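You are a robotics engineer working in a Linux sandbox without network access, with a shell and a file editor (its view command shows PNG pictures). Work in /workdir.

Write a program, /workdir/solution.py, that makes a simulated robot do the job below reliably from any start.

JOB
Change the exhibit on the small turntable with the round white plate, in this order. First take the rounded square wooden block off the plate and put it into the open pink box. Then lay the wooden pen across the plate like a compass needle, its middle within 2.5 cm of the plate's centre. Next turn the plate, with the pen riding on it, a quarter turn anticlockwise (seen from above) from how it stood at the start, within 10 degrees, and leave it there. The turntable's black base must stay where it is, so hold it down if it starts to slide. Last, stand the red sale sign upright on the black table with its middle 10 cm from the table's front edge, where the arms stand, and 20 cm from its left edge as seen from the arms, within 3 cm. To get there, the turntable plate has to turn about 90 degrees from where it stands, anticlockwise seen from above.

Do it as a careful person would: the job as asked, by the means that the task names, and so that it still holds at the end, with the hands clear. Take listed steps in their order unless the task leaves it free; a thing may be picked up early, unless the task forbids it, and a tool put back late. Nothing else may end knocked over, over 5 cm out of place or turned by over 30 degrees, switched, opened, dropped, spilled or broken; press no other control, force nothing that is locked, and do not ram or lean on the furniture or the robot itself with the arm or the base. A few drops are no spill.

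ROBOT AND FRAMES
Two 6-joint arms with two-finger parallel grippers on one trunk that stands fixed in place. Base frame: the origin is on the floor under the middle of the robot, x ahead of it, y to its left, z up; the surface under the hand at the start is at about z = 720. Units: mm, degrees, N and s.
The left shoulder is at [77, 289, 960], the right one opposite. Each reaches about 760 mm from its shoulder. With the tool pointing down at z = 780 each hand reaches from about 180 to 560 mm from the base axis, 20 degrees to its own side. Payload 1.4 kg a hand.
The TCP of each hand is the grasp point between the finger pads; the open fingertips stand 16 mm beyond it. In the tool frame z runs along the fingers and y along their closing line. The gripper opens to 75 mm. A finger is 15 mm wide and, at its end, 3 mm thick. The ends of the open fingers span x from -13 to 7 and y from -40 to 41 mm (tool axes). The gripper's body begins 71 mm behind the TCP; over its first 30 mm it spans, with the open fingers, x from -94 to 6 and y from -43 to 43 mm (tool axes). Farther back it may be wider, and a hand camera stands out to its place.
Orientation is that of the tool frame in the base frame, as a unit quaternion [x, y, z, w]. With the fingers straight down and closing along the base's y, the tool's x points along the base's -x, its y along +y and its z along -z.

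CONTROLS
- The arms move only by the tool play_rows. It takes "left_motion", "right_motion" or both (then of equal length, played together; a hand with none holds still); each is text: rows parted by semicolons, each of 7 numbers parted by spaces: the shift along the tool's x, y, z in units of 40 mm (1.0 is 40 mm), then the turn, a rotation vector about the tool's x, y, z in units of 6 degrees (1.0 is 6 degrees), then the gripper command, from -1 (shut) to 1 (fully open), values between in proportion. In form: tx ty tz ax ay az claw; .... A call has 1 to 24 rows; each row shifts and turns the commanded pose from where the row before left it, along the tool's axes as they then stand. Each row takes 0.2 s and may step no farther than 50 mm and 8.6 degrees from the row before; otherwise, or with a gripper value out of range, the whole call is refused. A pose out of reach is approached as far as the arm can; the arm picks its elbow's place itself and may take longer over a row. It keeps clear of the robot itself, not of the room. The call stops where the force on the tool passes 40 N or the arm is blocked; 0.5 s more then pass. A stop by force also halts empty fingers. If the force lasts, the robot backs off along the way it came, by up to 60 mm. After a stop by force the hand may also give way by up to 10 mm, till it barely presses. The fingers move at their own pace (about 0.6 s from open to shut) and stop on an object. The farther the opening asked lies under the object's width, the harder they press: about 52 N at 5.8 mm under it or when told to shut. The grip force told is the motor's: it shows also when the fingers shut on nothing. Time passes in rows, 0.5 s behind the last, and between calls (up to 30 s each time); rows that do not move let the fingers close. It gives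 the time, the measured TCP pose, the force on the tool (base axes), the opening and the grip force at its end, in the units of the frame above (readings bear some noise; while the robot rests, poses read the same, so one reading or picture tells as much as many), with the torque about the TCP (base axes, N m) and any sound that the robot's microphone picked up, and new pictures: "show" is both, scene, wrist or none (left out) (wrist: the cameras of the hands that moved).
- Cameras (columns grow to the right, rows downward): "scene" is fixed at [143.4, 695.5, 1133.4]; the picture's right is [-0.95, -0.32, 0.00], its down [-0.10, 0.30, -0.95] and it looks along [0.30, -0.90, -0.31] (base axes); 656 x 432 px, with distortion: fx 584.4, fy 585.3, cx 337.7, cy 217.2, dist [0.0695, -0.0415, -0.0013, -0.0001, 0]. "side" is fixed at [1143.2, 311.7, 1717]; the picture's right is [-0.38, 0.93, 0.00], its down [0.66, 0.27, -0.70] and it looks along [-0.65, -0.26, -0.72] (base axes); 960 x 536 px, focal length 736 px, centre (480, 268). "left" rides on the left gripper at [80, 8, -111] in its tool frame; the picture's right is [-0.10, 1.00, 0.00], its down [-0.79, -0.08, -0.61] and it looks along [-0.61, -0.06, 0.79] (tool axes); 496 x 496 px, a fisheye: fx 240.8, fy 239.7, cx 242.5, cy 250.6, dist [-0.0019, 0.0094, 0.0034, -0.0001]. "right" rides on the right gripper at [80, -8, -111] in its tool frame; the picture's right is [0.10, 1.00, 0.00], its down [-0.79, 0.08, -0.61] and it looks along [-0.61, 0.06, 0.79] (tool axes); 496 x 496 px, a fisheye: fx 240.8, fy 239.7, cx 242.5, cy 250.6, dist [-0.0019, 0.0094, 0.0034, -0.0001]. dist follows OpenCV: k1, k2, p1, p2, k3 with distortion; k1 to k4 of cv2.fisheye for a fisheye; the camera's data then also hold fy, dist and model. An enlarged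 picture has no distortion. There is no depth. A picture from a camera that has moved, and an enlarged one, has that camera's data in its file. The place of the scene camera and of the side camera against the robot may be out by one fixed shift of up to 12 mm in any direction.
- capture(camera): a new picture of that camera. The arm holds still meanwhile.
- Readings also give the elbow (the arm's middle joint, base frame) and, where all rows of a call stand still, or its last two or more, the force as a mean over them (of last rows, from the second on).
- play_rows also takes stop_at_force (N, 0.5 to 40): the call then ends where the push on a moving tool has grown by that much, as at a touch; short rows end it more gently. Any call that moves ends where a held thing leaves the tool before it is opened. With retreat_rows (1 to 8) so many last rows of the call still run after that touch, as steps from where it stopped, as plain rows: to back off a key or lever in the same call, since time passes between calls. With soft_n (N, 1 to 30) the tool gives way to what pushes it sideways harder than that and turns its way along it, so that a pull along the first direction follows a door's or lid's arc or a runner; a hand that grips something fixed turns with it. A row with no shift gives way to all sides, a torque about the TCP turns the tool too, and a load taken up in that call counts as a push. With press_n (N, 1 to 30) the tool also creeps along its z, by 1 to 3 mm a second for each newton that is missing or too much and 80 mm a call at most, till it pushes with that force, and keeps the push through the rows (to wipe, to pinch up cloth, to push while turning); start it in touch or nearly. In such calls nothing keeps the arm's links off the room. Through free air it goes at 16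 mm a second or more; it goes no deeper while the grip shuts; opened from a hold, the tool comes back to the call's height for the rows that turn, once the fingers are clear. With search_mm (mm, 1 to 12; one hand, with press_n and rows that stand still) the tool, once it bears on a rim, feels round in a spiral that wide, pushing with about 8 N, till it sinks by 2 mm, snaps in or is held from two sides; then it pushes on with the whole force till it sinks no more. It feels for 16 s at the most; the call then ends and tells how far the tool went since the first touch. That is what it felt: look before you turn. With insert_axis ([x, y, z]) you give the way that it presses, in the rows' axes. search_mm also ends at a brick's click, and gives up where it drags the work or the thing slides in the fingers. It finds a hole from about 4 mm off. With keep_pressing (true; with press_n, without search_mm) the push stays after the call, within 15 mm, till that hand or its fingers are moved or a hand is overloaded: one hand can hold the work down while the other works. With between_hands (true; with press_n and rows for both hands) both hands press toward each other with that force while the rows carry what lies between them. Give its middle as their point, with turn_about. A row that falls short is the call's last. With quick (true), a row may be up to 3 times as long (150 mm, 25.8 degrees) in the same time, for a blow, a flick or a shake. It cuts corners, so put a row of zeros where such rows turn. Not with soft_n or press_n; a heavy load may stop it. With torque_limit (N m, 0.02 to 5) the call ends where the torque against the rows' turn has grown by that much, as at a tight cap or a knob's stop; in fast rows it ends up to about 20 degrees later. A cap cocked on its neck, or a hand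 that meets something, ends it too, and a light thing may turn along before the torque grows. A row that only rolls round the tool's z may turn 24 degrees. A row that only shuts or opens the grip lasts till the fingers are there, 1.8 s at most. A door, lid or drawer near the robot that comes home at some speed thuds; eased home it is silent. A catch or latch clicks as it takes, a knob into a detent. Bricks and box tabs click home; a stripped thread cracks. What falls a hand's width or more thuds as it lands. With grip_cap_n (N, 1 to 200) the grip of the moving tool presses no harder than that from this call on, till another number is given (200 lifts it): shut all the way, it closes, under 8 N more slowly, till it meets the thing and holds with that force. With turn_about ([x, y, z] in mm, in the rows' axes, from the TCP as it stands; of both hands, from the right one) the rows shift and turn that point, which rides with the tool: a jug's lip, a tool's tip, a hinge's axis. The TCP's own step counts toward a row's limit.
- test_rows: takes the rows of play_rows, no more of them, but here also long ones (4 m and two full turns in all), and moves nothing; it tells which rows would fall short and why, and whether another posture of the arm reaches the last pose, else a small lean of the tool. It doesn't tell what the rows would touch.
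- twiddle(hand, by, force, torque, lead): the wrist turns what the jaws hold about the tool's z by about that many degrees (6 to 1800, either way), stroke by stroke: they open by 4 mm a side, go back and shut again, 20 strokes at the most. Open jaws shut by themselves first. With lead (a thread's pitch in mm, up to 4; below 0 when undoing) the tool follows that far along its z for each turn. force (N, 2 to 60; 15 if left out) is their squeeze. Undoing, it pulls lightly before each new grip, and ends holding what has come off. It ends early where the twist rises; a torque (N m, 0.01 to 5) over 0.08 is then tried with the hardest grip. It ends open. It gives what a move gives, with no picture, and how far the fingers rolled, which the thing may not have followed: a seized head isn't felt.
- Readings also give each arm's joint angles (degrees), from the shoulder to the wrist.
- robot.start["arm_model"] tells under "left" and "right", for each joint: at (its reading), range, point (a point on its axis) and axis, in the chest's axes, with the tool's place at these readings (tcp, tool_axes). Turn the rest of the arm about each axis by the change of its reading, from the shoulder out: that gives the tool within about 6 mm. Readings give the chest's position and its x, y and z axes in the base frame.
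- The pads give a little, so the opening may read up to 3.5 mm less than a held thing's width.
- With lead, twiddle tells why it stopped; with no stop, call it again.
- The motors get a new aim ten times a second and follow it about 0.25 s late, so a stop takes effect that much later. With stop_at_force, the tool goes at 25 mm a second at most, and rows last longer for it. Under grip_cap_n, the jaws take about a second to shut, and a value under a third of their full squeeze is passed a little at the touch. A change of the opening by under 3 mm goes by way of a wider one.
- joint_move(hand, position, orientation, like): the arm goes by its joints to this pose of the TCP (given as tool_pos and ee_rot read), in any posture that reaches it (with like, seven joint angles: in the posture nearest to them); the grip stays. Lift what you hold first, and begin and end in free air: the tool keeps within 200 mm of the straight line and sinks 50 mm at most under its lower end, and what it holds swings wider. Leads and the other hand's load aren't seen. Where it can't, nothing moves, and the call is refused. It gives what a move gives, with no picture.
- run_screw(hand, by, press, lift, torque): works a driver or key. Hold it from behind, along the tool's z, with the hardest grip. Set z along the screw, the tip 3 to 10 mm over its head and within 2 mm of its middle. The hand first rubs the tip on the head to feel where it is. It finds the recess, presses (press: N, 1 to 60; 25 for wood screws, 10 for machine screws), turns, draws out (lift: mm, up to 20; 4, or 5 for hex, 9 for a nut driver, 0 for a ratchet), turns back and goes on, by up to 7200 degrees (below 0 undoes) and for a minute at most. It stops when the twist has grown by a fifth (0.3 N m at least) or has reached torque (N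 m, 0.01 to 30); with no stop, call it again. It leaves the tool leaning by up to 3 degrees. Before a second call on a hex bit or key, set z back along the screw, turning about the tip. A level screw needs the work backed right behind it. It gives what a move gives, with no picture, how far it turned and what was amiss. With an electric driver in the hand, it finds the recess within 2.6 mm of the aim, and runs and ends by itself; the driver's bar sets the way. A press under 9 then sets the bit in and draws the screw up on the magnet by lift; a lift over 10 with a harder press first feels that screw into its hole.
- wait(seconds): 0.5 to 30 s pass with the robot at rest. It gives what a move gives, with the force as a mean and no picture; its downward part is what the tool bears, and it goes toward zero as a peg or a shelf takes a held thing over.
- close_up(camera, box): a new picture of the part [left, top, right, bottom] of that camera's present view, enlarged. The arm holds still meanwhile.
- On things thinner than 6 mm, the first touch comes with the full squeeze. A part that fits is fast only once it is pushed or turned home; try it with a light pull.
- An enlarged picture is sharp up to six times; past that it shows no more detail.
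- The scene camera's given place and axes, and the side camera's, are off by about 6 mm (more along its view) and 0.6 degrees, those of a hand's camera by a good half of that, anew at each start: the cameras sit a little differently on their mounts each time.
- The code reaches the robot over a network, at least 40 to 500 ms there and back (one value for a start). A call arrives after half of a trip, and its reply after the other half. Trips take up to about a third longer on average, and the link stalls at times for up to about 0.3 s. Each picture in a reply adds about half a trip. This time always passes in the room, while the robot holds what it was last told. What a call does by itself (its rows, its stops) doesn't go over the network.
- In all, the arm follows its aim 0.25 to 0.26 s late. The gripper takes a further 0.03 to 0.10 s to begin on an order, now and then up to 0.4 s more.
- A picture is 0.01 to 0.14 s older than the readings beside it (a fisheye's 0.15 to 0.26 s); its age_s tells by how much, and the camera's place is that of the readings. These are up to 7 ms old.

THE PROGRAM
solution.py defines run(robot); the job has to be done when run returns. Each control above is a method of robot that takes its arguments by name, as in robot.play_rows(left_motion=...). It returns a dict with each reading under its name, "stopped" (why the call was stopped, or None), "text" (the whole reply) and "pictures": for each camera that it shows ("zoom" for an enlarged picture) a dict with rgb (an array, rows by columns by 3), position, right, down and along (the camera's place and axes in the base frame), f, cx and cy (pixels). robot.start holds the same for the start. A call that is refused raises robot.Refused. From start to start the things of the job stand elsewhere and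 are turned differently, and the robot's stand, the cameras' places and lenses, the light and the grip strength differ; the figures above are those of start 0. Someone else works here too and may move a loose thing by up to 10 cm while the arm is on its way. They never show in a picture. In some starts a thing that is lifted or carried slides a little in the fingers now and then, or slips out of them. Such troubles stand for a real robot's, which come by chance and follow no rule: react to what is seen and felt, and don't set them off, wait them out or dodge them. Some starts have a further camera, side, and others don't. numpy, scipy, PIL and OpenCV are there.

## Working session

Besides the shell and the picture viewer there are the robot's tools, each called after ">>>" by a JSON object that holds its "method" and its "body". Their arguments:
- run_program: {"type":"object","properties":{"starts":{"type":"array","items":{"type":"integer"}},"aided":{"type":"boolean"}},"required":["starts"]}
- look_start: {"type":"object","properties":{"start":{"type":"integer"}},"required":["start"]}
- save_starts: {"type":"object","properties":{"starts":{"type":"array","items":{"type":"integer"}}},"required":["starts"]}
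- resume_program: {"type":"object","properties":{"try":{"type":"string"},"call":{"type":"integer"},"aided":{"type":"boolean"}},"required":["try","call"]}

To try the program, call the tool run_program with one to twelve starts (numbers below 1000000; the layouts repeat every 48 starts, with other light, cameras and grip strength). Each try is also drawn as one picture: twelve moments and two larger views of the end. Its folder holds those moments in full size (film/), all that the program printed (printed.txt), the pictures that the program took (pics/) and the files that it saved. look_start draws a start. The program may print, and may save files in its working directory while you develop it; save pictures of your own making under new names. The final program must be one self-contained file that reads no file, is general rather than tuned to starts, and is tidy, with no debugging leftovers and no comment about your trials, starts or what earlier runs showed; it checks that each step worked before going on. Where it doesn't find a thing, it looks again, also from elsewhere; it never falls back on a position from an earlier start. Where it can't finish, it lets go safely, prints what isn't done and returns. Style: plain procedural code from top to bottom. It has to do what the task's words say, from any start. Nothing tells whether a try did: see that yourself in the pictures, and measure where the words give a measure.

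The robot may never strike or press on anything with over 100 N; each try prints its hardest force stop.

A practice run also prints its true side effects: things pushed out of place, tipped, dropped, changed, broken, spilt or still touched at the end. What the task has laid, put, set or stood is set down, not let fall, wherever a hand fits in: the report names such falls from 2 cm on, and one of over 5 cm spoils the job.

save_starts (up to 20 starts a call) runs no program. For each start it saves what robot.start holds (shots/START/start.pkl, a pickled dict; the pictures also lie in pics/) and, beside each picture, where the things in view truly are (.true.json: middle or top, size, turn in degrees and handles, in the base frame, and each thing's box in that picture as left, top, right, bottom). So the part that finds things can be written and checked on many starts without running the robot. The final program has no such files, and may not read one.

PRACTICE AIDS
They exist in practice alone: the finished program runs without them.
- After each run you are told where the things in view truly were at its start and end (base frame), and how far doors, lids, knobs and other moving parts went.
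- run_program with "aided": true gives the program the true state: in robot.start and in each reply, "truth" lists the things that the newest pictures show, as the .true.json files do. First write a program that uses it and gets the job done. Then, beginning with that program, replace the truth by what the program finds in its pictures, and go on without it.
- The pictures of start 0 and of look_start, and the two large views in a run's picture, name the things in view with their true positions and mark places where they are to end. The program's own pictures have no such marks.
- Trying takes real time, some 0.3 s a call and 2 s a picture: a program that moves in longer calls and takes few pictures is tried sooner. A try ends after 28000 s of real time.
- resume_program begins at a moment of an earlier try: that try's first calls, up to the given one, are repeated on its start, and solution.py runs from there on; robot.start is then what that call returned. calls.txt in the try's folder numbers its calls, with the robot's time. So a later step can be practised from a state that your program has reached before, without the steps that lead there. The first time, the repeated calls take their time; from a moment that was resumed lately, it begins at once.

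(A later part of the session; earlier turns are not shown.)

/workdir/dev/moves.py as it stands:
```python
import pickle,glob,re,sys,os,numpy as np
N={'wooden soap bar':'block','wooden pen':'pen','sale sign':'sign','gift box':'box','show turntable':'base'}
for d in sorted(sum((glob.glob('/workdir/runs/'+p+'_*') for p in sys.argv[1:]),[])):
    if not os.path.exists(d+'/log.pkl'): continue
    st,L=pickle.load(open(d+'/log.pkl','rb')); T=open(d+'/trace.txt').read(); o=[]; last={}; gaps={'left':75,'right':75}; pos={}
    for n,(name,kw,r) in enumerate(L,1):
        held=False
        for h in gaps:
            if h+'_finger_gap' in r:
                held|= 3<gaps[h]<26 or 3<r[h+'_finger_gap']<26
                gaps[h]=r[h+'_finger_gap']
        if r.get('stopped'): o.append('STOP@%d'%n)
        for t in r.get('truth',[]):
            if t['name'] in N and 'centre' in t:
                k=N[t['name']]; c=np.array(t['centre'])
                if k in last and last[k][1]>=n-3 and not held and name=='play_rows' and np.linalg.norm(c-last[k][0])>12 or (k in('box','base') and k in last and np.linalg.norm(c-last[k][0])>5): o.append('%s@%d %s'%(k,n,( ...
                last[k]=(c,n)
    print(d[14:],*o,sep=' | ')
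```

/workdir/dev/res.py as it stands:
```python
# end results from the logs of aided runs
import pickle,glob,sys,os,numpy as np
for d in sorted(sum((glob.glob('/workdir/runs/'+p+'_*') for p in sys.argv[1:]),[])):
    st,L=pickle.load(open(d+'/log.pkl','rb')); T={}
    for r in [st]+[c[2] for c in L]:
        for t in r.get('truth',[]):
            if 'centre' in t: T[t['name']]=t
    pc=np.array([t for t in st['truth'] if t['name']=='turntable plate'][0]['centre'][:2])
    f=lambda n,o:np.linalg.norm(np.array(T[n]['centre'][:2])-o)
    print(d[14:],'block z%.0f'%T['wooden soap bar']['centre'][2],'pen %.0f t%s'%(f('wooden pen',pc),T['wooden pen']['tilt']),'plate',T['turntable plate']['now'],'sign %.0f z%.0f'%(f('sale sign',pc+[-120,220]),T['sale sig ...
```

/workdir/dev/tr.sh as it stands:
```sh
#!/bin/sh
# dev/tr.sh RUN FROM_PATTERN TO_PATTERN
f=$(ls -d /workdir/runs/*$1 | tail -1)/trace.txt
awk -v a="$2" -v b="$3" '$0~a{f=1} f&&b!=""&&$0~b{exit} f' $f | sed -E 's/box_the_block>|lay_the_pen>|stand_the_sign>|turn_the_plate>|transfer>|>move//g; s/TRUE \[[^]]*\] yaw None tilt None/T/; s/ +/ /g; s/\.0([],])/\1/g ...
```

>>> {"method": "run_program", "body": {"starts": [82,90,91,92,93,94,95,96,97,98,99,100], "aided": true}}

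```text
start 82: the program ran to its end; ended at 251 s after 137 calls; force stops 0; side effects: none; picture: runs/020_start82/film.png
truly, at the start (base frame, mm): wooden soap bar middle [480.0, -110.0, 782.0], turned -90.0 degrees; gift box top [425.0, -416.0, 724.0], turned -5.0 degrees; wooden pen middle [420.0, 29.0, 741.0], turned 0.0 degrees; show turntable top top [480.0, -100.0, 762.0], turned -90.0 degrees; turntable plate middle [480.0, -100.0, 758.0], turned to 0.0 degrees (shut 0.0, open 360.0); sale sign middle [661.0, 101.0, 805.0], turned -90.0 degrees; display table front strip top [405.0, -350.0, 720.0], turned -90.0 degrees; show turntable middle [461.0, -100.0, 736.0], turned -90.0 degrees; turntable key middle [368.0, -100.0, 745.0], slid to -0.0 (shut 0.0, open 3.0); gift box middle [425.0, -416.0, 746.0], turned -5.0 degrees; near case latch middle [733.0, -374.0, 888.0], turned to 176.0 degrees (shut 0.0, open 176.0)
truly, at the end (base frame, mm): wooden soap bar middle [423.0, -418.0, 743.0], turned 170.0 degrees; gift box top [425.0, -416.0, 724.0], turned -5.0 degrees; wooden pen middle [481.0, -103.0, 783.0], turned 45.0 degrees; show turntable top top [480.0, -100.0, 762.0], turned -3.0 degrees; turntable plate middle [480.0, -100.0, 758.0], turned to 87.0 degrees (shut 0.0, open 360.0); sale sign middle [361.0, 129.0, 805.0], turned -91.0 degrees; display table front strip top [405.0, -350.0, 720.0], turned -90.0 degrees; show turntable middle [461.0, -100.0, 736.0], turned -90.0 degrees; gift box middle [425.0, -416.0, 746.0], turned -5.0 degrees; turntable key middle [368.0, -100.0, 745.0], slid to -0.0 (shut 0.0, open 3.0)
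truly, parts that move: turntable plate turns from 0 (shut) to 360 (open) degrees: 0 at the start, -3 to 87 on the way, 87 at the end; turntable key slides from 0 (shut) to 3 (open) mm: -0 at the start, -0 to -0 on the way, -0 at the end; near case latch turns from 0 (shut) to 176 (open) degrees: 176 at the start, 176 to 176 on the way, 176 at the end; near stay arm turns from -4 (shut) to 175 (open) degrees: -0 at the start, -0 to -0 on the way, -0 at the end
done
calls 137 pictures 33 cpu 19

start 90: the program ran to its end; ended at 224 s after 154 calls; force stops 0; side effects: none; picture: runs/020_start90/film.png
truly, at the start (base frame, mm): wooden soap bar middle [430.0, -60.0, 782.0], turned -90.0 degrees; gift box top [400.0, -289.0, 724.0], turned 112.0 degrees; wooden pen middle [315.0, 175.0, 741.0], turned 0.0 degrees; show turntable top top [430.0, -50.0, 762.0], turned -90.0 degrees; turntable plate middle [430.0, -50.0, 758.0], turned to 0.0 degrees (shut 0.0, open 360.0); sale sign middle [729.0, 70.0, 805.0], turned -90.0 degrees; display table front strip top [355.0, -300.0, 720.0], turned -90.0 degrees; show turntable middle [411.0, -50.0, 736.0], turned -90.0 degrees; turntable key middle [318.0, -50.0, 745.0], slid to -0.0 (shut 0.0, open 3.0); gift box middle [400.0, -289.0, 746.0], turned 112.0 degrees; near case latch middle [683.0, -324.0, 888.0], turned to 176.0 degrees (shut 0.0, open 176.0)
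truly, at the end (base frame, mm): wooden soap bar middle [399.0, -291.0, 743.0], turned -179.0 degrees; gift box top [400.0, -289.0, 724.0], turned 112.0 degrees; wooden pen middle [433.0, -51.0, 783.0], turned 154.0 degrees; show turntable top top [430.0, -50.0, 762.0], turned -1.0 degrees; turntable plate middle [430.0, -50.0, 758.0], turned to 89.4 degrees (shut 0.0, open 360.0); sale sign middle [315.0, 171.0, 805.0], turned -90.0 degrees; display table front strip top [355.0, -300.0, 720.0], turned -90.0 degrees; show turntable middle [411.0, -50.0, 736.0], turned -90.0 degrees; gift box middle [400.0, -289.0, 746.0], turned 112.0 degrees; turntable key middle [318.0, -50.0, 745.0], slid to -0.0 (shut 0.0, open 3.0); near case latch middle [683.0, -324.0, 888.0], turned to 176.0 degrees (shut 0.0, open 176.0); near stay arm middle [538.0, -694.0, 982.0], turned to -0.0 degrees (shut -4.0, open 175.0)
truly, parts that move: turntable plate turns from 0 (shut) to 360 (open) degrees: 0 at the start, 0 to 89.4 on the way, 89.4 at the end; turntable key slides from 0 (shut) to 3 (open) mm: -0 at the start, -0 to -0 on the way, -0 at the end; near case latch turns from 0 (shut) to 176 (open) degrees: 176 at the start, 176 to 176 on the way, 176 at the end; near stay arm turns from -4 (shut) to 175 (open) degrees: -0 at the start, -0 to -0 on the way, -0 at the end
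setback: the sign isn't at its place
done
calls 154 pictures 37 cpu 21

start 91: the program ran to its end; ended at 207 s after 139 calls; force stops 0; side effects: none; picture: runs/020_start91/film.png
truly, at the start (base frame, mm): wooden soap bar middle [430.0, -60.0, 782.0], turned -90.0 degrees; gift box top [299.0, -295.0, 724.0], turned -33.0 degrees; wooden pen middle [464.0, 152.0, 741.0], turned 0.0 degrees; show turntable top top [430.0, -50.0, 762.0], turned -90.0 degrees; turntable plate middle [430.0, -50.0, 758.0], turned to 0.0 degrees (shut 0.0, open 360.0); sale sign middle [663.0, -64.0, 805.0], turned -90.0 degrees; display table front strip top [355.0, -300.0, 720.0], turned -90.0 degrees; show turntable middle [411.0, -50.0, 736.0], turned -90.0 degrees; turntable key middle [318.0, -50.0, 745.0], slid to -0.0 (shut 0.0, open 3.0); gift box middle [299.0, -295.0, 746.0], turned -33.0 degrees; near case latch middle [683.0, -324.0, 888.0], turned to 176.0 degrees (shut 0.0, open 176.0)
truly, at the end (base frame, mm): wooden soap bar middle [297.0, -298.0, 743.0], turned 175.0 degrees; gift box top [299.0, -295.0, 724.0], turned -33.0 degrees; wooden pen middle [427.0, -53.0, 783.0], turned 44.0 degrees; show turntable top top [430.0, -50.0, 762.0], turned -1.0 degrees; turntable plate middle [430.0, -50.0, 758.0], turned to 89.0 degrees (shut 0.0, open 360.0); sale sign middle [312.0, 172.0, 805.0], turned -84.0 degrees; display table front strip top [355.0, -300.0, 720.0], turned -90.0 degrees; show turntable middle [411.0, -50.0, 736.0], turned -90.0 degrees; gift box middle [299.0, -295.0, 746.0], turned -33.0 degrees; turntable key middle [318.0, -50.0, 745.0], slid to -0.0 (shut 0.0, open 3.0); near case latch middle [683.0,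 -324.0, 888.0], turned to 176.0 degrees (shut 0.0, open 176.0); near stay arm middle [538.0, -694.0, 982.0], turned to -0.0 degrees (shut -4.0, open 175.0)
truly, parts that move: turntable plate turns from 0 (shut) to 360 (open) degrees: 0 at the start, -0.4 to 89 on the way, 89 at the end; turntable key slides from 0 (shut) to 3 (open) mm: -0 at the start, -0 to -0 on the way, -0 at the end; near case latch turns from 0 (shut) to 176 (open) degrees: 176 at the start, 176 to 176 on the way, 176 at the end; near stay arm turns from -4 (shut) to 175 (open) degrees: -0 at the start, -0 to -0 on the way, -0 at the end
done
calls 139 pictures 36 cpu 20

start 92: the program ran to its end; ended at 224 s after 152 calls; force stops 0; side effects: none; picture: runs/020_start92/film.png
truly, at the start (base frame, mm): wooden soap bar middle [480.0, -10.0, 782.0], turned -90.0 degrees; gift box top [526.0, -183.0, 724.0], turned -6.0 degrees; wooden pen middle [446.0, 205.0, 741.0], turned 0.0 degrees; show turntable top top [480.0, 0.0, 762.0], turned -90.0 degrees; turntable plate middle [480.0, 0.0, 758.0], turned to 0.0 degrees (shut 0.0, open 360.0); sale sign middle [738.0, 226.0, 805.0], turned -90.0 degrees; display table front strip top [405.0, -250.0, 720.0], turned -90.0 degrees; show turntable middle [461.0, 0.0, 736.0], turned -90.0 degrees; turntable key middle [368.0, 0.0, 745.0], slid to -0.0 (shut 0.0, open 3.0); gift box middle [526.0, -183.0, 746.0], turned -6.0 degrees; near case latch middle [733.0, -274.0, 888.0], turned to 176.0 degrees (shut 0.0, open 176.0)
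truly, at the end (base frame, mm): wooden soap bar middle [522.0, -186.0, 743.0], turned -173.0 degrees; gift box top [526.0, -183.0, 724.0], turned -6.0 degrees; wooden pen middle [482.0, -1.0, 783.0], turned 58.0 degrees; show turntable top top [480.0, 0.0, 762.0], turned 0.0 degrees; turntable plate middle [480.0, 0.0, 758.0], turned to 89.5 degrees (shut 0.0, open 360.0); sale sign middle [358.0, 233.0, 805.0], turned -91.0 degrees; display table front strip top [405.0, -250.0, 720.0], turned -90.0 degrees; show turntable middle [461.0, 0.0, 736.0], turned -90.0 degrees; gift box middle [526.0, -183.0, 746.0], turned -6.0 degrees; turntable key middle [368.0, 0.0, 745.0], slid to -0.0 (shut 0.0, open 3.0); near case latch middle [733.0, -274.0, 888.0], turned to 176.0 degrees (shut 0.0, open 176.0); near stay arm middle [588.0, -644.0, 982.0], turned to -0.0 degrees (shut -4.0, open 175.0)
truly, parts that move: turntable plate turns from 0 (shut) to 360 (open) degrees: 0 at the start, -3.4 to 90.1 on the way, 89.5 at the end; turntable key slides from 0 (shut) to 3 (open) mm: -0 at the start, -0 to -0 on the way, -0 at the end; near case latch turns from 0 (shut) to 176 (open) degrees: 176 at the start, 176 to 176 on the way, 176 at the end; near stay arm turns from -4 (shut) to 175 (open) degrees: -0 at the start, -0 to -0 on the way, -0 at the end
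setback: the sign isn't at its place
done
calls 152 pictures 37 cpu 25

start 93: the program ran to its end; ended at 227 s after 149 calls; force stops 0; side effects: none; picture: runs/020_start93/film.png
truly, at the start (base frame, mm): wooden soap bar middle [430.0, -60.0, 782.0], turned -90.0 degrees; gift box top [379.0, -405.0, 724.0], turned -124.0 degrees; wooden pen middle [371.0, 123.0, 741.0], turned 0.0 degrees; show turntable top top [430.0, -50.0, 762.0], turned -90.0 degrees; turntable plate middle [430.0, -50.0, 758.0], turned to 0.0 degrees (shut 0.0, open 360.0); sale sign middle [612.0, -20.0, 805.0], turned -90.0 degrees; display table front strip top [355.0, -300.0, 720.0], turned -90.0 degrees; show turntable middle [411.0, -50.0, 736.0], turned -90.0 degrees; turntable key middle [318.0, -50.0, 745.0], slid to -0.0 (shut 0.0, open 3.0); gift box middle [379.0, -405.0, 746.0], turned -124.0 degrees; near case latch middle [683.0, -324.0, 888.0], turned to 176.0 degrees (shut 0.0, open 176.0)
truly, at the end (base frame, mm): wooden soap bar middle [373.0, -407.0, 743.0], turned 173.0 degrees; gift box top [379.0, -405.0, 724.0], turned -124.0 degrees; wooden pen middle [428.0, -54.0, 783.0], turned 43.0 degrees; show turntable top top [430.0, -50.0, 762.0], turned -3.0 degrees; turntable plate middle [430.0, -50.0, 758.0], turned to 87.1 degrees (shut 0.0, open 360.0); sale sign middle [306.0, 178.0, 805.0], turned -90.0 degrees; display table front strip top [355.0, -300.0, 720.0], turned -90.0 degrees; show turntable middle [411.0, -50.0, 736.0], turned -90.0 degrees; gift box middle [379.0, -405.0, 746.0], turned -124.0 degrees; turntable key middle [318.0, -50.0, 745.0], slid to -0.0 (shut 0.0, open 3.0); near case latch middle [683.0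, -324.0, 888.0], turned to 176.0 degrees (shut 0.0, open 176.0); near stay arm middle [538.0, -694.0, 982.0], turned to -0.0 degrees (shut -4.0, open 175.0)
truly, parts that move: turntable plate turns from 0 (shut) to 360 (open) degrees: 0 at the start, -1.2 to 87.1 on the way, 87.1 at the end; turntable key slides from 0 (shut) to 3 (open) mm: -0 at the start, -0 to -0 on the way, -0 at the end; near case latch turns from 0 (shut) to 176 (open) degrees: 176 at the start, 176 to 176 on the way, 176 at the end; near stay arm turns from -4 (shut) to 175 (open) degrees: -0 at the start, -0 to -0 on the way, -0 at the end
setback: the sign isn't at its place
done
calls 149 pictures 36 cpu 21

start 94: the program ran to its end; ended at 201 s after 128 calls; force stops 0; side effects: none; picture: runs/020_start94/film.png
truly, at the start (base frame, mm): wooden soap bar middle [430.0, -10.0, 782.0], turned -90.0 degrees; gift box top [382.0, -197.0, 724.0], turned -16.0 degrees; wooden pen middle [338.0, 178.0, 741.0], turned 0.0 degrees; show turntable top top [430.0, 0.0, 762.0], turned -90.0 degrees; turntable plate middle [430.0, 0.0, 758.0], turned to 0.0 degrees (shut 0.0, open 360.0); sale sign middle [648.0, 206.0, 805.0], turned -90.0 degrees; display table front strip top [355.0, -250.0, 720.0], turned -90.0 degrees; show turntable middle [411.0, 0.0, 736.0], turned -90.0 degrees; turntable key middle [318.0, 0.0, 745.0], slid to -0.0 (shut 0.0, open 3.0); near stay arm middle [538.0, -644.0, 982.0], turned to -0.0 degrees (shut -4.0, open 175.0); gift box middle [382.0, -197.0, 746.0], turned -16.0 degrees; wooden perfume bottle middle [656.0, -604.0, 928.0], turned 92.0 degrees; perfume bottle cap middle [656.0, -641.0, 916.0], turned 90.0 degrees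; near case latch middle [683.0, -274.0, 888.0], turned to 176.0 degrees (shut 0.0, open 176.0); near stay link middle [541.0, -766.0, 1077.0], turned to -0.0 degrees (shut 0.0, open 178.0)
truly, at the end (base frame, mm): wooden soap bar middle [379.0, -199.0, 743.0], turned -173.0 degrees; gift box top [383.0, -197.0, 724.0], turned -16.0 degrees; wooden pen middle [428.0, 2.0, 783.0], turned 49.0 degrees; show turntable top top [430.0, 0.0, 762.0], turned 1.0 degrees; turntable plate middle [430.0, 0.0, 758.0], turned to 91.0 degrees (shut 0.0, open 360.0); sale sign middle [310.0, 222.0, 805.0], turned -89.0 degrees; display table front strip top [355.0, -250.0, 720.0], turned -90.0 degrees; show turntable middle [411.0, 0.0, 736.0], turned -90.0 degrees; gift box middle [383.0, -197.0, 746.0], turned -16.0 degrees; near case latch middle [683.0, -274.0, 888.0], turned to 176.0 degrees (shut 0.0, open 176.0); turntable key middle [318.0, 0.0, 745.0], slid to -0.0 (shut 0.0, open 3.0); near stay arm middle [538.0, -644.0, 982.0], turned to -0.0 degrees (shut -4.0, open 175.0); wooden perfume bottle middle [656.0, -604.0, 928.0], turned 92.0 degrees; large wooden spanner middle [737.0, -468.0, 931.0], turned 1.0 degrees
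truly, parts that move: turntable plate turns from 0 (shut) to 360 (open) degrees: 0 at the start, -2.4 to 91.1 on the way, 91 at the end; turntable key slides from 0 (shut) to 3 (open) mm: -0 at the start, -0 to -0 on the way, -0 at the end; near stay arm turns from -4 (shut) to 175 (open) degrees: -0 at the start, -0 to -0 on the way, -0 at the end; near case latch turns from 0 (shut) to 176 (open) degrees: 176 at the start, 176 to 176 on the way, 176 at the end; near stay link turns from 0 (shut) to 178 (open) degrees: -0 at the start, -0 to -0 on the way, -0 at the end
done
calls 128 pictures 33 cpu 18

start 95: the program ran to its end; ended at 245 s after 143 calls; force stops 0; side effects: none; picture: runs/020_start95/film.png
truly, at the start (base frame, mm): wooden soap bar middle [430.0, -110.0, 782.0], turned -90.0 degrees; gift box top [301.0, -372.0, 724.0], turned 94.0 degrees; wooden pen middle [412.0, 215.0, 741.0], turned 0.0 degrees; show turntable top top [430.0, -100.0, 762.0], turned -90.0 degrees; turntable plate middle [430.0, -100.0, 758.0], turned to 0.0 degrees (shut 0.0, open 360.0); sale sign middle [608.0, 77.0, 805.0], turned -90.0 degrees; display table front strip top [355.0, -350.0, 720.0], turned -90.0 degrees; show turntable middle [411.0, -100.0, 736.0], turned -90.0 degrees; turntable key middle [318.0, -100.0, 745.0], slid to -0.0 (shut 0.0, open 3.0); gift box middle [301.0, -372.0, 746.0], turned 94.0 degrees; near case latch middle [683.0, -374.0, 888.0], turned to 176.0 degrees (shut 0.0, open 176.0)
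truly, at the end (base frame, mm): wooden soap bar middle [300.0, -369.0, 743.0], turned 114.0 degrees; gift box top [301.0, -372.0, 724.0], turned 94.0 degrees; wooden pen middle [427.0, -104.0, 783.0], turned 45.0 degrees; show turntable top top [430.0, -100.0, 762.0], turned 1.0 degrees; turntable plate middle [430.0, -100.0, 758.0], turned to 91.3 degrees (shut 0.0, open 360.0); sale sign middle [313.0, 125.0, 805.0], turned -90.0 degrees; display table front strip top [355.0, -350.0, 720.0], turned -90.0 degrees; show turntable middle [411.0, -100.0, 736.0], turned -90.0 degrees; gift box middle [301.0, -372.0, 746.0], turned 94.0 degrees; turntable key middle [318.0, -100.0, 745.0], slid to -0.0 (shut 0.0, open 3.0); near case latch middle [683.0, -374.0, 888.0], turned to 176.0 degrees (shut 0.0, open 176.0)
truly, parts that move: turntable plate turns from 0 (shut) to 360 (open) degrees: 0 at the start, -4.1 to 91.3 on the way, 91.3 at the end; turntable key slides from 0 (shut) to 3 (open) mm: -0 at the start, -0 to -0 on the way, -0 at the end; near case latch turns from 0 (shut) to 176 (open) degrees: 176 at the start, 176 to 176 on the way, 176 at the end
done
calls 143 pictures 35 cpu 22

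start 96: the program ran to its end; ended at 190 s after 132 calls; force stops 0; side effects: none; picture: runs/020_start96/film.png
truly, at the start (base frame, mm): wooden soap bar middle [430.0, -60.0, 782.0], turned -90.0 degrees; gift box top [357.0, -353.0, 724.0], turned 156.0 degrees; wooden pen middle [468.0, 128.0, 741.0], turned 0.0 degrees; show turntable top top [430.0, -50.0, 762.0], turned -90.0 degrees; turntable plate middle [430.0, -50.0, 758.0], turned to 0.0 degrees (shut 0.0, open 360.0); sale sign middle [600.0, -12.0, 805.0], turned -90.0 degrees; display table front strip top [355.0, -300.0, 720.0], turned -90.0 degrees; show turntable middle [411.0, -50.0, 736.0], turned -90.0 degrees; turntable key middle [318.0, -50.0, 745.0], slid to -0.0 (shut 0.0, open 3.0); gift box middle [357.0, -353.0, 746.0], turned 156.0 degrees; near case latch middle [683.0, -324.0, 888.0], turned to 176.0 degrees (shut 0.0, open 176.0)
truly, at the end (base frame, mm): wooden soap bar middle [355.0, -355.0, 743.0], turned 176.0 degrees; gift box top [357.0, -353.0, 724.0], turned 156.0 degrees; wooden pen middle [426.0, -53.0, 783.0], turned 44.0 degrees; show turntable top top [430.0, -50.0, 762.0], turned -1.0 degrees; turntable plate middle [430.0, -50.0, 758.0], turned to 88.7 degrees (shut 0.0, open 360.0); sale sign middle [311.0, 165.0, 805.0], turned -88.0 degrees; display table front strip top [355.0, -300.0, 720.0], turned -90.0 degrees; show turntable middle [411.0, -50.0, 736.0], turned -90.0 degrees; gift box middle [357.0, -353.0, 746.0], turned 156.0 degrees; turntable key middle [318.0, -50.0, 745.0], slid to -0.0 (shut 0.0, open 3.0); near case latch middle [683.0, -324.0, 888.0], turned to 176.0 degrees (shut 0.0, open 176.0); near stay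 arm middle [538.0, -694.0, 982.0], turned to -0.0 degrees (shut -4.0, open 175.0)
truly, parts that move: turntable plate turns from 0 (shut) to 360 (open) degrees: 0 at the start, -5.2 to 88.7 on the way, 88.7 at the end; turntable key slides from 0 (shut) to 3 (open) mm: -0 at the start, -0 to -0 on the way, -0 at the end; near case latch turns from 0 (shut) to 176 (open) degrees: 176 at the start, 176 to 176 on the way, 176 at the end; near stay arm turns from -4 (shut) to 175 (open) degrees: -0 at the start, -0 to -0 on the way, -0 at the end
done
calls 132 pictures 33 cpu 18

start 97: the program ran to its end; ended at 234 s after 156 calls; force stops 0; side effects: none; picture: runs/020_start97/film.png
truly, at the start (base frame, mm): wooden soap bar middle [430.0, -60.0, 782.0], turned -90.0 degrees; gift box top [384.0, -394.0, 724.0], turned -29.0 degrees; wooden pen middle [434.0, 246.0, 741.0], turned 0.0 degrees; show turntable top top [430.0, -50.0, 762.0], turned -90.0 degrees; turntable plate middle [430.0, -50.0, 758.0], turned to 0.0 degrees (shut 0.0, open 360.0); sale sign middle [569.0, -31.0, 805.0], turned -90.0 degrees; display table front strip top [355.0, -300.0, 720.0], turned -90.0 degrees; show turntable middle [411.0, -50.0, 736.0], turned -90.0 degrees; turntable key middle [318.0, -50.0, 745.0], slid to -0.0 (shut 0.0, open 3.0); gift box middle [384.0, -394.0, 746.0], turned -29.0 degrees; near case latch middle [683.0, -324.0, 888.0], turned to 176.0 degrees (shut 0.0, open 176.0)
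truly, at the end (base frame, mm): wooden soap bar middle [382.0, -395.0, 743.0], turned 173.0 degrees; gift box top [384.0, -394.0, 724.0], turned -29.0 degrees; wooden pen middle [431.0, -51.0, 783.0], turned 50.0 degrees; show turntable top top [430.0, -50.0, 762.0], turned 2.0 degrees; turntable plate middle [430.0, -50.0, 758.0], turned to 92.5 degrees (shut 0.0, open 360.0); sale sign middle [312.0, 169.0, 805.0], turned -89.0 degrees; display table front strip top [355.0, -300.0, 720.0], turned -90.0 degrees; show turntable middle [411.0, -50.0, 736.0], turned -90.0 degrees; gift box middle [384.0, -394.0, 746.0], turned -29.0 degrees; turntable key middle [318.0, -50.0, 745.0], slid to -0.0 (shut 0.0, open 3.0); near case latch middle [683.0, -324.0, 888.0], turned to 176.0 degrees (shut 0.0, open 176.0); near stay arm middle [538.0, -694.0, 982.0], turned to -0.0 degrees (shut -4.0, open 175.0)
truly, parts that move: turntable plate turns from 0 (shut) to 360 (open) degrees: 0 at the start, -9.2 to 92.5 on the way, 92.5 at the end; turntable key slides from 0 (shut) to 3 (open) mm: -0 at the start, -0 to -0 on the way, -0 at the end; near case latch turns from 0 (shut) to 176 (open) degrees: 176 at the start, 176 to 176 on the way, 176 at the end; near stay arm turns from -4 (shut) to 175 (open) degrees: -0 at the start, -0 to -0 on the way, -0 at the end
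setback: the fingers missed the block
setback: the sign isn't at its place
done
calls 156 pictures 37 cpu 21

start 98: the program ran to its end; ended at 192 s after 120 calls; force stops 0; side effects: none; picture: runs/020_start98/film.png
truly, at the start (base frame, mm): wooden soap bar middle [430.0, -10.0, 782.0], turned -90.0 degrees; gift box top [304.0, -289.0, 724.0], turned 44.0 degrees; wooden pen middle [317.0, 143.0, 741.0], turned 0.0 degrees; show turntable top top [430.0, 0.0, 762.0], turned -90.0 degrees; turntable plate middle [430.0, 0.0, 758.0], turned to 0.0 degrees (shut 0.0, open 360.0); sale sign middle [606.0, -13.0, 805.0], turned -90.0 degrees; display table front strip top [355.0, -250.0, 720.0], turned -90.0 degrees; show turntable middle [411.0, 0.0, 736.0], turned -90.0 degrees; turntable key middle [318.0, 0.0, 745.0], slid to -0.0 (shut 0.0, open 3.0); gift box middle [304.0, -289.0, 746.0], turned 44.0 degrees; near case latch middle [683.0, -274.0, 888.0], turned to 176.0 degrees (shut 0.0, open 176.0)
truly, at the end (base frame, mm): wooden soap bar middle [304.0, -293.0, 743.0], turned -120.0 degrees; gift box top [304.0, -289.0, 724.0], turned 44.0 degrees; wooden pen middle [428.0, 0.0, 783.0], turned 44.0 degrees; show turntable top top [430.0, 0.0, 762.0], turned -3.0 degrees; turntable plate middle [430.0, 0.0, 758.0], turned to 87.4 degrees (shut 0.0, open 360.0); sale sign middle [317.0, 229.0, 805.0], turned -81.0 degrees; display table front strip top [355.0, -250.0, 720.0], turned -90.0 degrees; show turntable middle [411.0, 0.0, 736.0], turned -90.0 degrees; gift box middle [304.0, -289.0, 746.0], turned 44.0 degrees; near case latch middle [683.0, -274.0, 888.0], turned to 176.0 degrees (shut 0.0, open 176.0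); turntable key middle [318.0, 0.0, 745.0], slid to -0.0 (shut 0.0, open 3.0); near stay arm middle [538.0, -644.0, 982.0], turned to -0.0 degrees (shut -4.0, open 175.0); wooden perfume bottle middle [656.0, -604.0, 928.0], turned 92.0 degrees; large wooden spanner middle [737.0, -468.0, 931.0], turned 1.0 degrees
truly, parts that move: turntable plate turns from 0 (shut) to 360 (open) degrees: 0 at the start, -2.4 to 87.4 on the way, 87.4 at the end; turntable key slides from 0 (shut) to 3 (open) mm: -0 at the start, -0 to -0 on the way, -0 at the end; near case latch turns from 0 (shut) to 176 (open) degrees: 176 at the start, 176 to 176 on the way, 176 at the end; near stay arm turns from -4 (shut) to 175 (open) degrees: -0 at the start, -0 to -0 on the way, -0 at the end
done
calls 120 pictures 31 cpu 18

start 99: the program ran to its end; ended at 286 s after 185 calls; force stops 0; side effects: none; picture: runs/020_start99/film.png
truly, at the start (base frame, mm): wooden soap bar middle [430.0, -110.0, 782.0], turned -90.0 degrees; gift box top [337.0, -400.0, 724.0], turned -5.0 degrees; wooden pen middle [321.0, 122.0, 741.0], turned 0.0 degrees; show turntable top top [430.0, -100.0, 762.0], turned -90.0 degrees; turntable plate middle [430.0, -100.0, 758.0], turned to 0.0 degrees (shut 0.0, open 360.0); sale sign middle [672.0, 37.0, 805.0], turned -90.0 degrees; display table front strip top [355.0, -350.0, 720.0], turned -90.0 degrees; show turntable middle [411.0, -100.0, 736.0], turned -90.0 degrees; turntable key middle [318.0, -100.0, 745.0], slid to -0.0 (shut 0.0, open 3.0); gift box middle [337.0, -400.0, 746.0], turned -5.0 degrees; near case latch middle [683.0, -374.0, 888.0], turned to 176.0 degrees (shut 0.0, open 176.0)
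truly, at the end (base frame, mm): wooden soap bar middle [336.0, -400.0, 743.0], turned 143.0 degrees; gift box top [337.0, -400.0, 724.0], turned -5.0 degrees; wooden pen middle [427.0, -94.0, 783.0], turned -131.0 degrees; show turntable top top [430.0, -100.0, 762.0], turned -1.0 degrees; turntable plate middle [430.0, -100.0, 758.0], turned to 88.8 degrees (shut 0.0, open 360.0); sale sign middle [310.0, 131.0, 805.0], turned -90.0 degrees; display table front strip top [355.0, -350.0, 720.0], turned -90.0 degrees; show turntable middle [411.0, -100.0, 736.0], turned -90.0 degrees; gift box middle [337.0, -400.0, 746.0], turned -5.0 degrees; turntable key middle [318.0, -100.0, 745.0], slid to -0.0 (shut 0.0, open 3.0); near case latch middle [683.0, -374.0, 888.0], turned to 176.0 degrees (shut 0.0, open 176.0)
truly, parts that move: turntable plate turns from 0 (shut) to 360 (open) degrees: 0 at the start, -8.4 to 88.8 on the way, 88.8 at the end; turntable key slides from 0 (shut) to 3 (open) mm: -0 at the start, -0 to -0 on the way, -0 at the end; near case latch turns from 0 (shut) to 176 (open) degrees: 176 at the start, 176 to 176 on the way, 176 at the end; near stay arm turns from -4 (shut) to 175 (open) degrees: -0 at the start, -0 to -0 on the way, -0 at the end
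setback: the fingers missed the block
setback: the sign isn't at its place
done
calls 185 pictures 42 cpu 29

start 100: the program ran to its end; ended at 233 s after 162 calls; force stops 0; side effects: none; picture: runs/020_start100/film.png
truly, at the start (base frame, mm): wooden soap bar middle [430.0, -10.0, 782.0], turned -90.0 degrees; gift box top [289.0, -322.0, 724.0], turned -33.0 degrees; wooden pen middle [397.0, 124.0, 741.0], turned 0.0 degrees; show turntable top top [430.0, 0.0, 762.0], turned -90.0 degrees; turntable plate middle [430.0, 0.0, 758.0], turned to 0.0 degrees (shut 0.0, open 360.0); sale sign middle [651.0, -20.0, 805.0], turned -90.0 degrees; display table front strip top [355.0, -250.0, 720.0], turned -90.0 degrees; show turntable middle [411.0, 0.0, 736.0], turned -90.0 degrees; gift box middle [289.0, -322.0, 746.0], turned -33.0 degrees; turntable key middle [318.0, 0.0, 745.0], slid to -0.0 (shut 0.0, open 3.0); near case latch middle [683.0, -274.0, 888.0], turned to 176.0 degrees (shut 0.0, open 176.0)
truly, at the end (base frame, mm): wooden soap bar middle [289.0, -322.0, 743.0], turned 106.0 degrees; gift box top [289.0, -322.0, 724.0], turned -33.0 degrees; wooden pen middle [426.0, -1.0, 783.0], turned 38.0 degrees; show turntable top top [430.0, 0.0, 762.0], turned -4.0 degrees; turntable plate middle [430.0, 0.0, 758.0], turned to 85.9 degrees (shut 0.0, open 360.0); sale sign middle [314.0, 222.0, 805.0], turned -90.0 degrees; display table front strip top [355.0, -250.0, 720.0], turned -90.0 degrees; show turntable middle [411.0, 0.0, 736.0], turned -90.0 degrees; gift box middle [289.0, -322.0, 746.0], turned -33.0 degrees; near case latch middle [683.0, -274.0, 888.0], turned to 176.0 degrees (shut 0.0, open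 176.0); turntable key middle [318.0, 0.0, 745.0], slid to -0.0 (shut 0.0, open 3.0); near stay arm middle [538.0, -644.0, 982.0], turned to -0.0 degrees (shut -4.0, open 175.0); wooden perfume bottle middle [656.0, -604.0, 928.0], turned 92.0 degrees; large wooden spanner middle [737.0, -468.0, 931.0], turned 1.0 degrees
truly, parts that move: turntable plate turns from 0 (shut) to 360 (open) degrees: 0 at the start, -6.6 to 85.9 on the way, 85.9 at the end; turntable key slides from 0 (shut) to 3 (open) mm: -0 at the start, -0 to -0 on the way, -0 at the end; near case latch turns from 0 (shut) to 176 (open) degrees: 176 at the start, 176 to 176 on the way, 176 at the end; near stay arm turns from -4 (shut) to 175 (open) degrees: -0 at the start, -0 to -0 on the way, -0 at the end
setback: the pen slipped out of the fingers
setback: the sign isn't at its place
no print match
done
calls 162 pictures 39 cpu 25
```

```bash
cd /workdir && python3 dev/res.py 020; python3 dev/score.py 020; python3 dev/moves.py '020' | head -40; cat dev/tail.py; ls start0 start0/pics
```

```text
020_start100 block z743 pen 4 t0 plate 85.9 sign 4 z805
020_start82 block z743 pen 3 t0 plate 87.0 sign 9 z805
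020_start90 block z743 pen 3 t0 plate 89.4 sign 5 z805
020_start91 block z743 pen 4 t0 plate 89.0 sign 3 z805
020_start92 block z743 pen 2 t0 plate 89.5 sign 13 z805
020_start93 block z743 pen 4 t0 plate 87.1 sign 9 z805
020_start94 block z743 pen 3 t0 plate 91.0 sign 2 z805
020_start95 block z743 pen 5 t0 plate 91.3 sign 6 z805
020_start96 block z743 pen 5 t0 plate 88.7 sign 5 z805
020_start97 block z743 pen 1 t0 plate 92.5 sign 2 z805
020_start98 block z743 pen 2 t0 plate 87.4 sign 11 z805
020_start99 block z743 pen 7 t0 plate 88.8 sign 11 z805
020_start100 | b1 p0 s1 s0 | no box@2 q0.69 | no box@23 q0.00
020_start82 | b2 p0 s1 | no block@10 q0.64 | no box@23 q0.00
020_start90 | b1 p0 s0 s0 | no box@22 q0.07
020_start91 | b4 p0 s2 | no box@23 q0.02
020_start92 | b1 p0 s2 s2 | no box@23 q0.00 | sign@85 q0.93 off34 | plate@126 q0.95 off37 | plate@134 q0.95 off33
020_start93 | b2 p0 s1 s1 | no box@25 q0.00
020_start94 | b1 p0 s4 | no box@22 q0.01
020_start95 | b4 p0 s0 | no box@21 q0.00
020_start96 | b3 p2 s1 | no box@23 q0.00
020_start97 | b2 p0 s1 s0 | no box@34 q0.00
020_start98 | b1 p0 s1 | no box@21 q0.00
020_start99 | b2 p0 s1 s0 | no box@33 q0.00
020_start100
020_start82
020_start90
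020_start91
020_start92
020_start93
020_start94
020_start95
020_start96
020_start97 | block@17 [-30  -3   0]
020_start98
020_start99 | block@17 [42 18  0]


# ---------------------------------------------------------------- development recorder
import pickle as _pk, sys as _sys, traceback as _tb, time as _time
np.set_printoptions(precision=1, suppress=True, linewidth=200)
_LOG, _TXT, _TRUE = [], [], {}
_NAMES = {'wooden soap bar': 'block', 'gift box': 'box', 'wooden pen': 'pen', 'turntable plate': 'plate', 'sale sign': 'sign'}
def _stack():
    return '>'.join(f.name for f in _tb.extract_stack() if f.name[0] not in '_<' and f.name in globals() and f.name not in ('run', 'attempt', 'follow', 'play', 'look'))
def _say(*a): _TXT.append(' '.join(str(x) for x in a))
_print = print
def print(*a, **k): _print(*a, **k); _say('##', *a)
class _Rec:
    def __init__(self, robot): self.r = robot; self.start = robot.start; self.Refused = robot.Refused; self.n = 0
    def __getattr__(self, name):
        def call(**kw):
            rep = getattr(self.r, name)(**kw); self.n += 1; _TRUE['n'] = self.n
            _LOG.append((name, kw, {k: v for k, v in rep.items() if k != 'text'}))
            if name in ('capture', 'close_up'):
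                _TRUE['now'] = {_NAMES[t['name']]: t for t in rep.get('truth', []) if t['name'] in _NAMES and 'centre' in t}
            return rep
        return call
_spot, _move, _look, _run, _fih, _fit, _lt, _tab = spot, move, look, run, find_in_hand, fit, lettering_turn, tab_showing
_FITS = []
def fit(*a, **k):
    f = _fit(*a, **k); _FITS.append(f.quality); return f
def lettering_turn(a, b):
    t = _lt(a, b); _say('    print', t)
    if t is None: _print('no print match')
    return t
def spot(view, places, thing):
    _FITS.clear(); ok = _spot(view, places, thing); view.quality = max(_FITS + [0]); t = _TRUE.get('now', {}).get(thing.name)
    o = '    %s %s' % (thing.name, 'q%.2f' % getattr(view, 'quality', 0))
    if ok: o += ' at %s yaw %.0f tilt %.0f' % (places[thing.name][:3, 3], yaw_of(places[thing.name]), tilt_of(places[thing.name]))
    else: o += ' NOT FOUND'
    if t: o += '  TRUE %s yaw %s tilt %s %s' % (t['centre'], t.get('yaw'), t.get('tilt'), t.get('now', ''))
    _say(o); return ok
def find_in_hand(view, arm):
    old = hand_of(arm) @ arm.hold; _FITS.clear(); r = _fih(view, arm); view.quality = (_FITS[0], max(_FITS[1:])); new = hand_of(arm) @ arm.hold; t = _TRUE.get('now', {}).get(arm.load.name)
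    _say('    held q%.2f/%.2f' % view.quality, new[:3, 3], 'yaw %.0f tilt %.0f' % (yaw_of(new), tilt_of(new)), 'change', untwist(inverse(old) @ new), 'TRUE', t and (t['centre'], t.get('yaw'), t.get('tilt')))
    return r
def look(robot, places, arm, *a, **k):
    _say(_TRUE.get('n', 0) + 1, 'LOOK', _stack()); v = _look(robot, places, arm, *a, **k); _say('    level', v.level); return v
def move(robot, arm, goals, *a, **k):
    n = _TRUE.get('n', 0)
    try: _move(robot, arm, goals, *a, **k)
    finally:
        H = hand_of(arm); g = goals[-1]; e = np.r_[H[:3, 3] - g[:3, 3], untwist(H @ inverse(g))[3:]]
        _say('%d-%d' % (n + 1, _TRUE.get('n', 0)), arm.name[0], _stack(), len(goals), g[:3, 3].round().astype(int), 'y%.0f p%.0f' % (heading(np.cross(g[:3, 1], UP)), np.degrees(np.arccos(np.clip(-g[2, 2], -1, 1)))), 'err', e[:3], '%.1f' % np.linalg.norm(e[3:]), 'gap', arm.gap, 'F', np.round(_LOG[-1][2][arm.name + '_wrist_force']).astype(int))
def run(robot):
    t0 = _time.process_time()
    try: _run(_Rec(robot))
    except Exception: _print(_tb.format_exc()[-1200:])
    _print('calls', len(_LOG), 'pictures', sum(c[0] != 'play_rows' for c in _LOG), 'cpu %.0f' % (_time.process_time() - t0))
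    _pk.dump((robot.start, _LOG), open('log.pkl', 'wb')); open('trace.txt', 'w').write('\n'.join(_TXT) + '\n')
start0:
pics

start0/pics:
000_left.json
000_left.png
000_right.json
000_right.png
000_scene.json
000_scene.png
000_side.json
000_side.png
```

View /workdir/runs/020_start100/film.png

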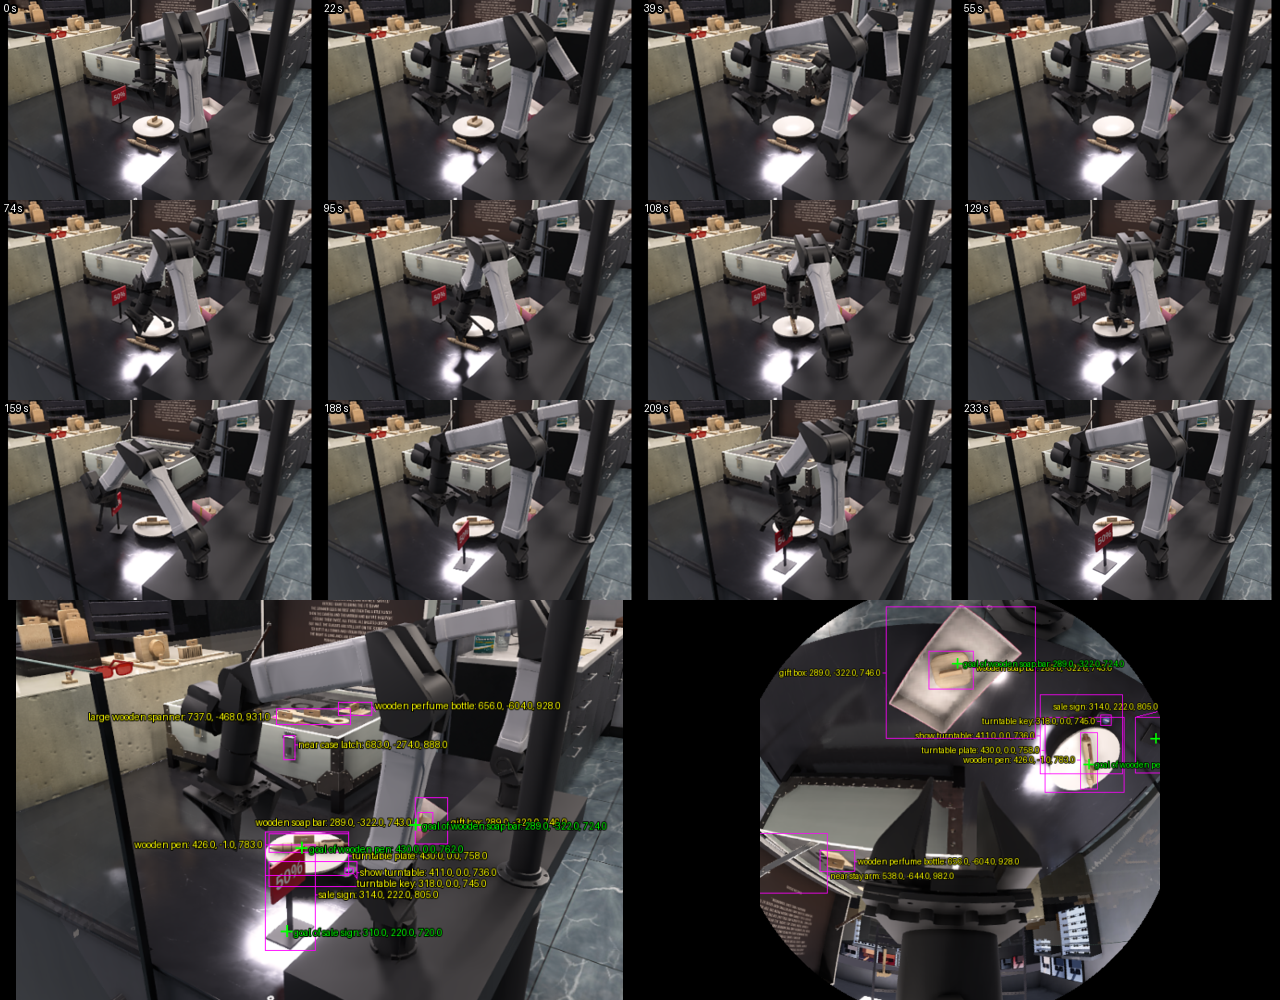

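```bash
cd /workdir && grep -n "slipped" runs/020_start100/trace.txt; dev/tr.sh 020_start100 26 60 | cut -c1-200 | head -70
```

```text
76:## setback: the pen slipped out of the fingers
```

```bash
cd /workdir && dev/tr.sh 020_start92 80 152 | grep -v "^[0-9]*-[0-9]* " | cut -c1-200 | head -90
```

```text
; plate q0.93 at [472.8 -8.9 762. ] T 0.0; box q0.98 at [ 524. -186.5 720. ] yaw 174 tilt 0 TRUE [526, -183, 746] yaw -6.0 tilt 0 ; level [-0.8 0.3 -2.5]
7 L; plate q0.95 at [490. 8. 762.] T 0.0; sign q0.99 at [737.4 247.2 720. ] yaw 92 tilt 0 TRUE [738, 226, 805] yaw -90.0 tilt 0 ; level [ 5.1 3.3 -2.9]
10 L; plate q0.99 at [478.6 5.1 762. ] T 0.0; block q0.86 at [481.9 -7.4 762. ] yaw 93 tilt 0 TRUE [480, -10, 782] yaw -90.0 tilt 0 ; level [ 3.4 1.7 -4.1]
13 L; plate q0.91 at [471.9 -8.8 762. ] T 0.0; block q0.76 at [479.4 -10.3 762. ] yaw 94 tilt 0 TRUE [480, -10, 782] yaw -90.0 tilt 0 ; level [ 1.1 -0.1 -2.4]
16 L; plate q0.94 at [484.4 -6.5 762. ] T 0.0; block q0.84 at [483.9 -7.8 762. ] yaw 91 tilt 0 TRUE [480, -10, 782] yaw -90.0 tilt 0 ; level [ 4.6 -0.6 -1.5]
23 L; held q0.78/0.89 [484.5 -9.7 797.4] yaw 90 tilt 3 change [-0.8 -1. 1.1 0.1 2.9 -0.5] TRUE ([480, -10, 815], -90, 0); plate q0.89 at [484.6 -5.7 762. ] T 0.3; box q0.00 NOT FOUND TRUE [526, -183, 
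25 L; held q0.81/0.84 [ 524.6 -186.3 799. ] yaw 7 tilt 1 change [ 2.2 0.4 -0. 0. 0. 0.1] TRUE ([516, -183, 823], -173, 3); plate q0.98 at [481.5 -7.5 762. ] T 0.3; box q0.89 at [ 530.6 -186.8 720. ] y
33 L; plate q0.99 at [481.1 -4.9 762. ] T 0.3; box q0.92 at [ 529.9 -184.9 720. ] yaw 175 tilt 0 TRUE [526, -183, 746] yaw -6.0 tilt 0 ; block q0.90 at [ 529. -187.2 724. ] yaw 7 tilt 0 TRUE [522, -18
35 L; plate q0.99 at [503.5 19. 762. ] T 0.3; pen q0.99 at [456.6 215.8 720. ] yaw 6 tilt 0 TRUE [446, 205, 741] yaw 0.0 tilt 0 ; level [ 3.1 2.7 -2.9]
38 L; plate q0.97 at [498.2 5.2 762. ] T 0.3; pen q0.97 at [447.6 204.3 720. ] yaw 5 tilt 0 TRUE [446, 205, 741] yaw 0.0 tilt 0 ; level [ 2.5 2.1 -2.9]
43 L; held q0.90/0.91 [445.4 201.5 759. ] yaw 5 tilt 1 change [-1.7 -3.5 -0. -0. 0. 0.2] TRUE ([445, 204, 779], 0, 1); plate q0.95 at [496.8 3. 762. ] T 0.3; level [ 2.6 2. -2.5]
45 L; held q0.86/0.90 [498.3 4.1 790.8] yaw -24 tilt 0 change [ 1.1 0.2 -0. -0. -0. -0.1] TRUE ([499, 3, 810], -30, 2); plate q0.99 at [477.4 0.5 762. ] T 0.3; level [ 1. 1.3 -3.5]
59 L; plate q0.96 at [478.4 4.9 762. ] T 0.6; pen q0.95 at [478.8 1.2 762. ] yaw -26 tilt 0 TRUE [479, -2, 783] yaw -31.0 tilt 0 ; level [ 2.8 1.3 -4.1]
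 print 0.0
62 L; plate q0.96 at [478.5 4.7 762. ] T 0.6; pen q0.95 at [479. 1. 762.] yaw -26 tilt 0 TRUE [479, -2, 783] yaw -31.0 tilt 0 ; level [ 2.6 1.3 -4.1]
 print 0.0
71 L; plate q0.96 at [478.4 4.8 762. ] T 84.0; pen q0.95 at [481.5 3. 762. ] yaw 58 tilt 0 TRUE [482, -1, 783] yaw 53.0 tilt 0 ; level [ 2.8 1.6 -3.9]
 print 83.0
83 L; plate q0.97 at [478.4 5.2 762. ] T 89.5; pen q0.95 at [481.6 3.7 762. ] yaw 63 tilt 0 TRUE [482, -1, 783] yaw 58.0 tilt 0 ; level [ 2.3 1.6 -3.8]
 print 88.5
85 L; plate q0.97 at [478.5 5.1 762. ] T 89.5; sign q0.93 at [718.2 253.8 720. ] yaw 96 tilt 0 TRUE [738, 226, 805] yaw -90.0 tilt 0 ; level [ 0.9 1.4 -4.1]
89 L; plate q0.53 NOT FOUND T 89.5; sign q0.96 at [735.4 235.1 720. ] yaw 95 tilt 0 TRUE [738, 226, 805] yaw -90.0 tilt 0 ; level [ 2. 3.4 -3.4]
92 L; plate q0.36 NOT FOUND T 89.5; sign q0.98 at [743.1 230.7 720. ] yaw 93 tilt 0 TRUE [738, 226, 805] yaw -90.0 tilt 0 ; level [ 7.4 4.5 -5.4]
95 L; plate q0.59 NOT FOUND T 89.5; sign q0.99 at [741.9 226. 720. ] yaw 93 tilt 0 TRUE [738, 226, 805] yaw -90.0 tilt 0 ; level [ 8. 4.3 -5.1]
103 L; held q0.70/0.52 [758.6 203.8 739.8] yaw 147 tilt 0 change [-5.6 7.7 -0. -0. -0. -0.4] TRUE ([745, 215, 826], -35, 2); plate q0.57 NOT FOUND T 89.5; level [ 8. 4.3 -5.1]
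106 L; held q0.66/0.55 [616. 177.3 742.4] yaw 129 tilt 0 change [-6. 0.3 -0. 0. -0. -0. ] TRUE ([606, 192, 830], -54, 2); plate q0.85 at [489. 0.2 762. ] T 89.5; level [ 8.3 3.8 -6.4]
109 L; held q0.50/0.54 [463. 166.1 742.6] yaw 111 tilt 1 change [ 0. 0. 0. -0. -0. 0.] TRUE ([458, 184, 828], -71, 2); plate q0.81 at [485.1 6.9 762. ] T 89.5; level [ 5.6 2.9 -7.1]
111 L; held q0.78/0.83 [353.9 203.7 742. ] yaw 95 tilt 1 change [-6.1 -0.8 -0.1 -0. -0. 0.7] TRUE ([355, 228, 824], -88, 2); plate q0.79 at [488.3 20.7 762. ] T 89.5; level [11.3 4.4 -7.8]
120 L; plate q0.93 at [500.6 14. 762. ] T 89.5; table q0.98 at [241.5 416.1 720. ] yaw 5 tilt 0; sign q0.96 at [353.3 241.4 720. ] yaw 103 tilt 0 TRUE [352, 245, 805] yaw -83.0 tilt 0 ; level [ 3.4 1.
## setback: the sign isn't at its place
122 L; plate q0.97 at [504.2 19.1 762. ] T 89.5; sign q0.98 at [358.5 244.8 720. ] yaw 103 tilt 0 TRUE [352, 245, 805] yaw -83.0 tilt 0 ; level [ 3.4 2.5 -2.9]
126 L; plate q0.95 at [491.5 35.2 762. ] T 89.5; sign q0.96 at [346.9 258.5 720. ] yaw 103 tilt 0 TRUE [352, 245, 805] yaw -83.0 tilt 0 ; level [ 2.2 1.1 -4.7]
134 L; held q0.77/0.77 [345.5 247.7 742.7] yaw 102 tilt 0 change [-10.1 4.6 -0. 0. 0. -0.4] TRUE ([350, 245, 828], -82, 1); plate q0.95 at [496. 28.3 762. ] T 89.5; level [ 2.3 2.5 -5.6]
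145 L; plate q0.96 at [502.7 14.6 762. ] T 89.5; table q0.97 at [244.1 410.3 720. ] yaw 6 tilt 0; sign q0.98 at [360.4 229.4 720. ] yaw 95 tilt 0 TRUE [358, 233, 805] yaw -91.0 tilt 0 ; level [-0.2 1.
148 L; plate q0.97 at [477.1 3.1 762. ] T 89.5; pen q0.95 at [480.6 1.6 762. ] yaw 63 tilt 0 TRUE [482, -1, 783] yaw 58.0 tilt 0 ; level [ 2.3 1.6 -3.7]
 print 88.5
```

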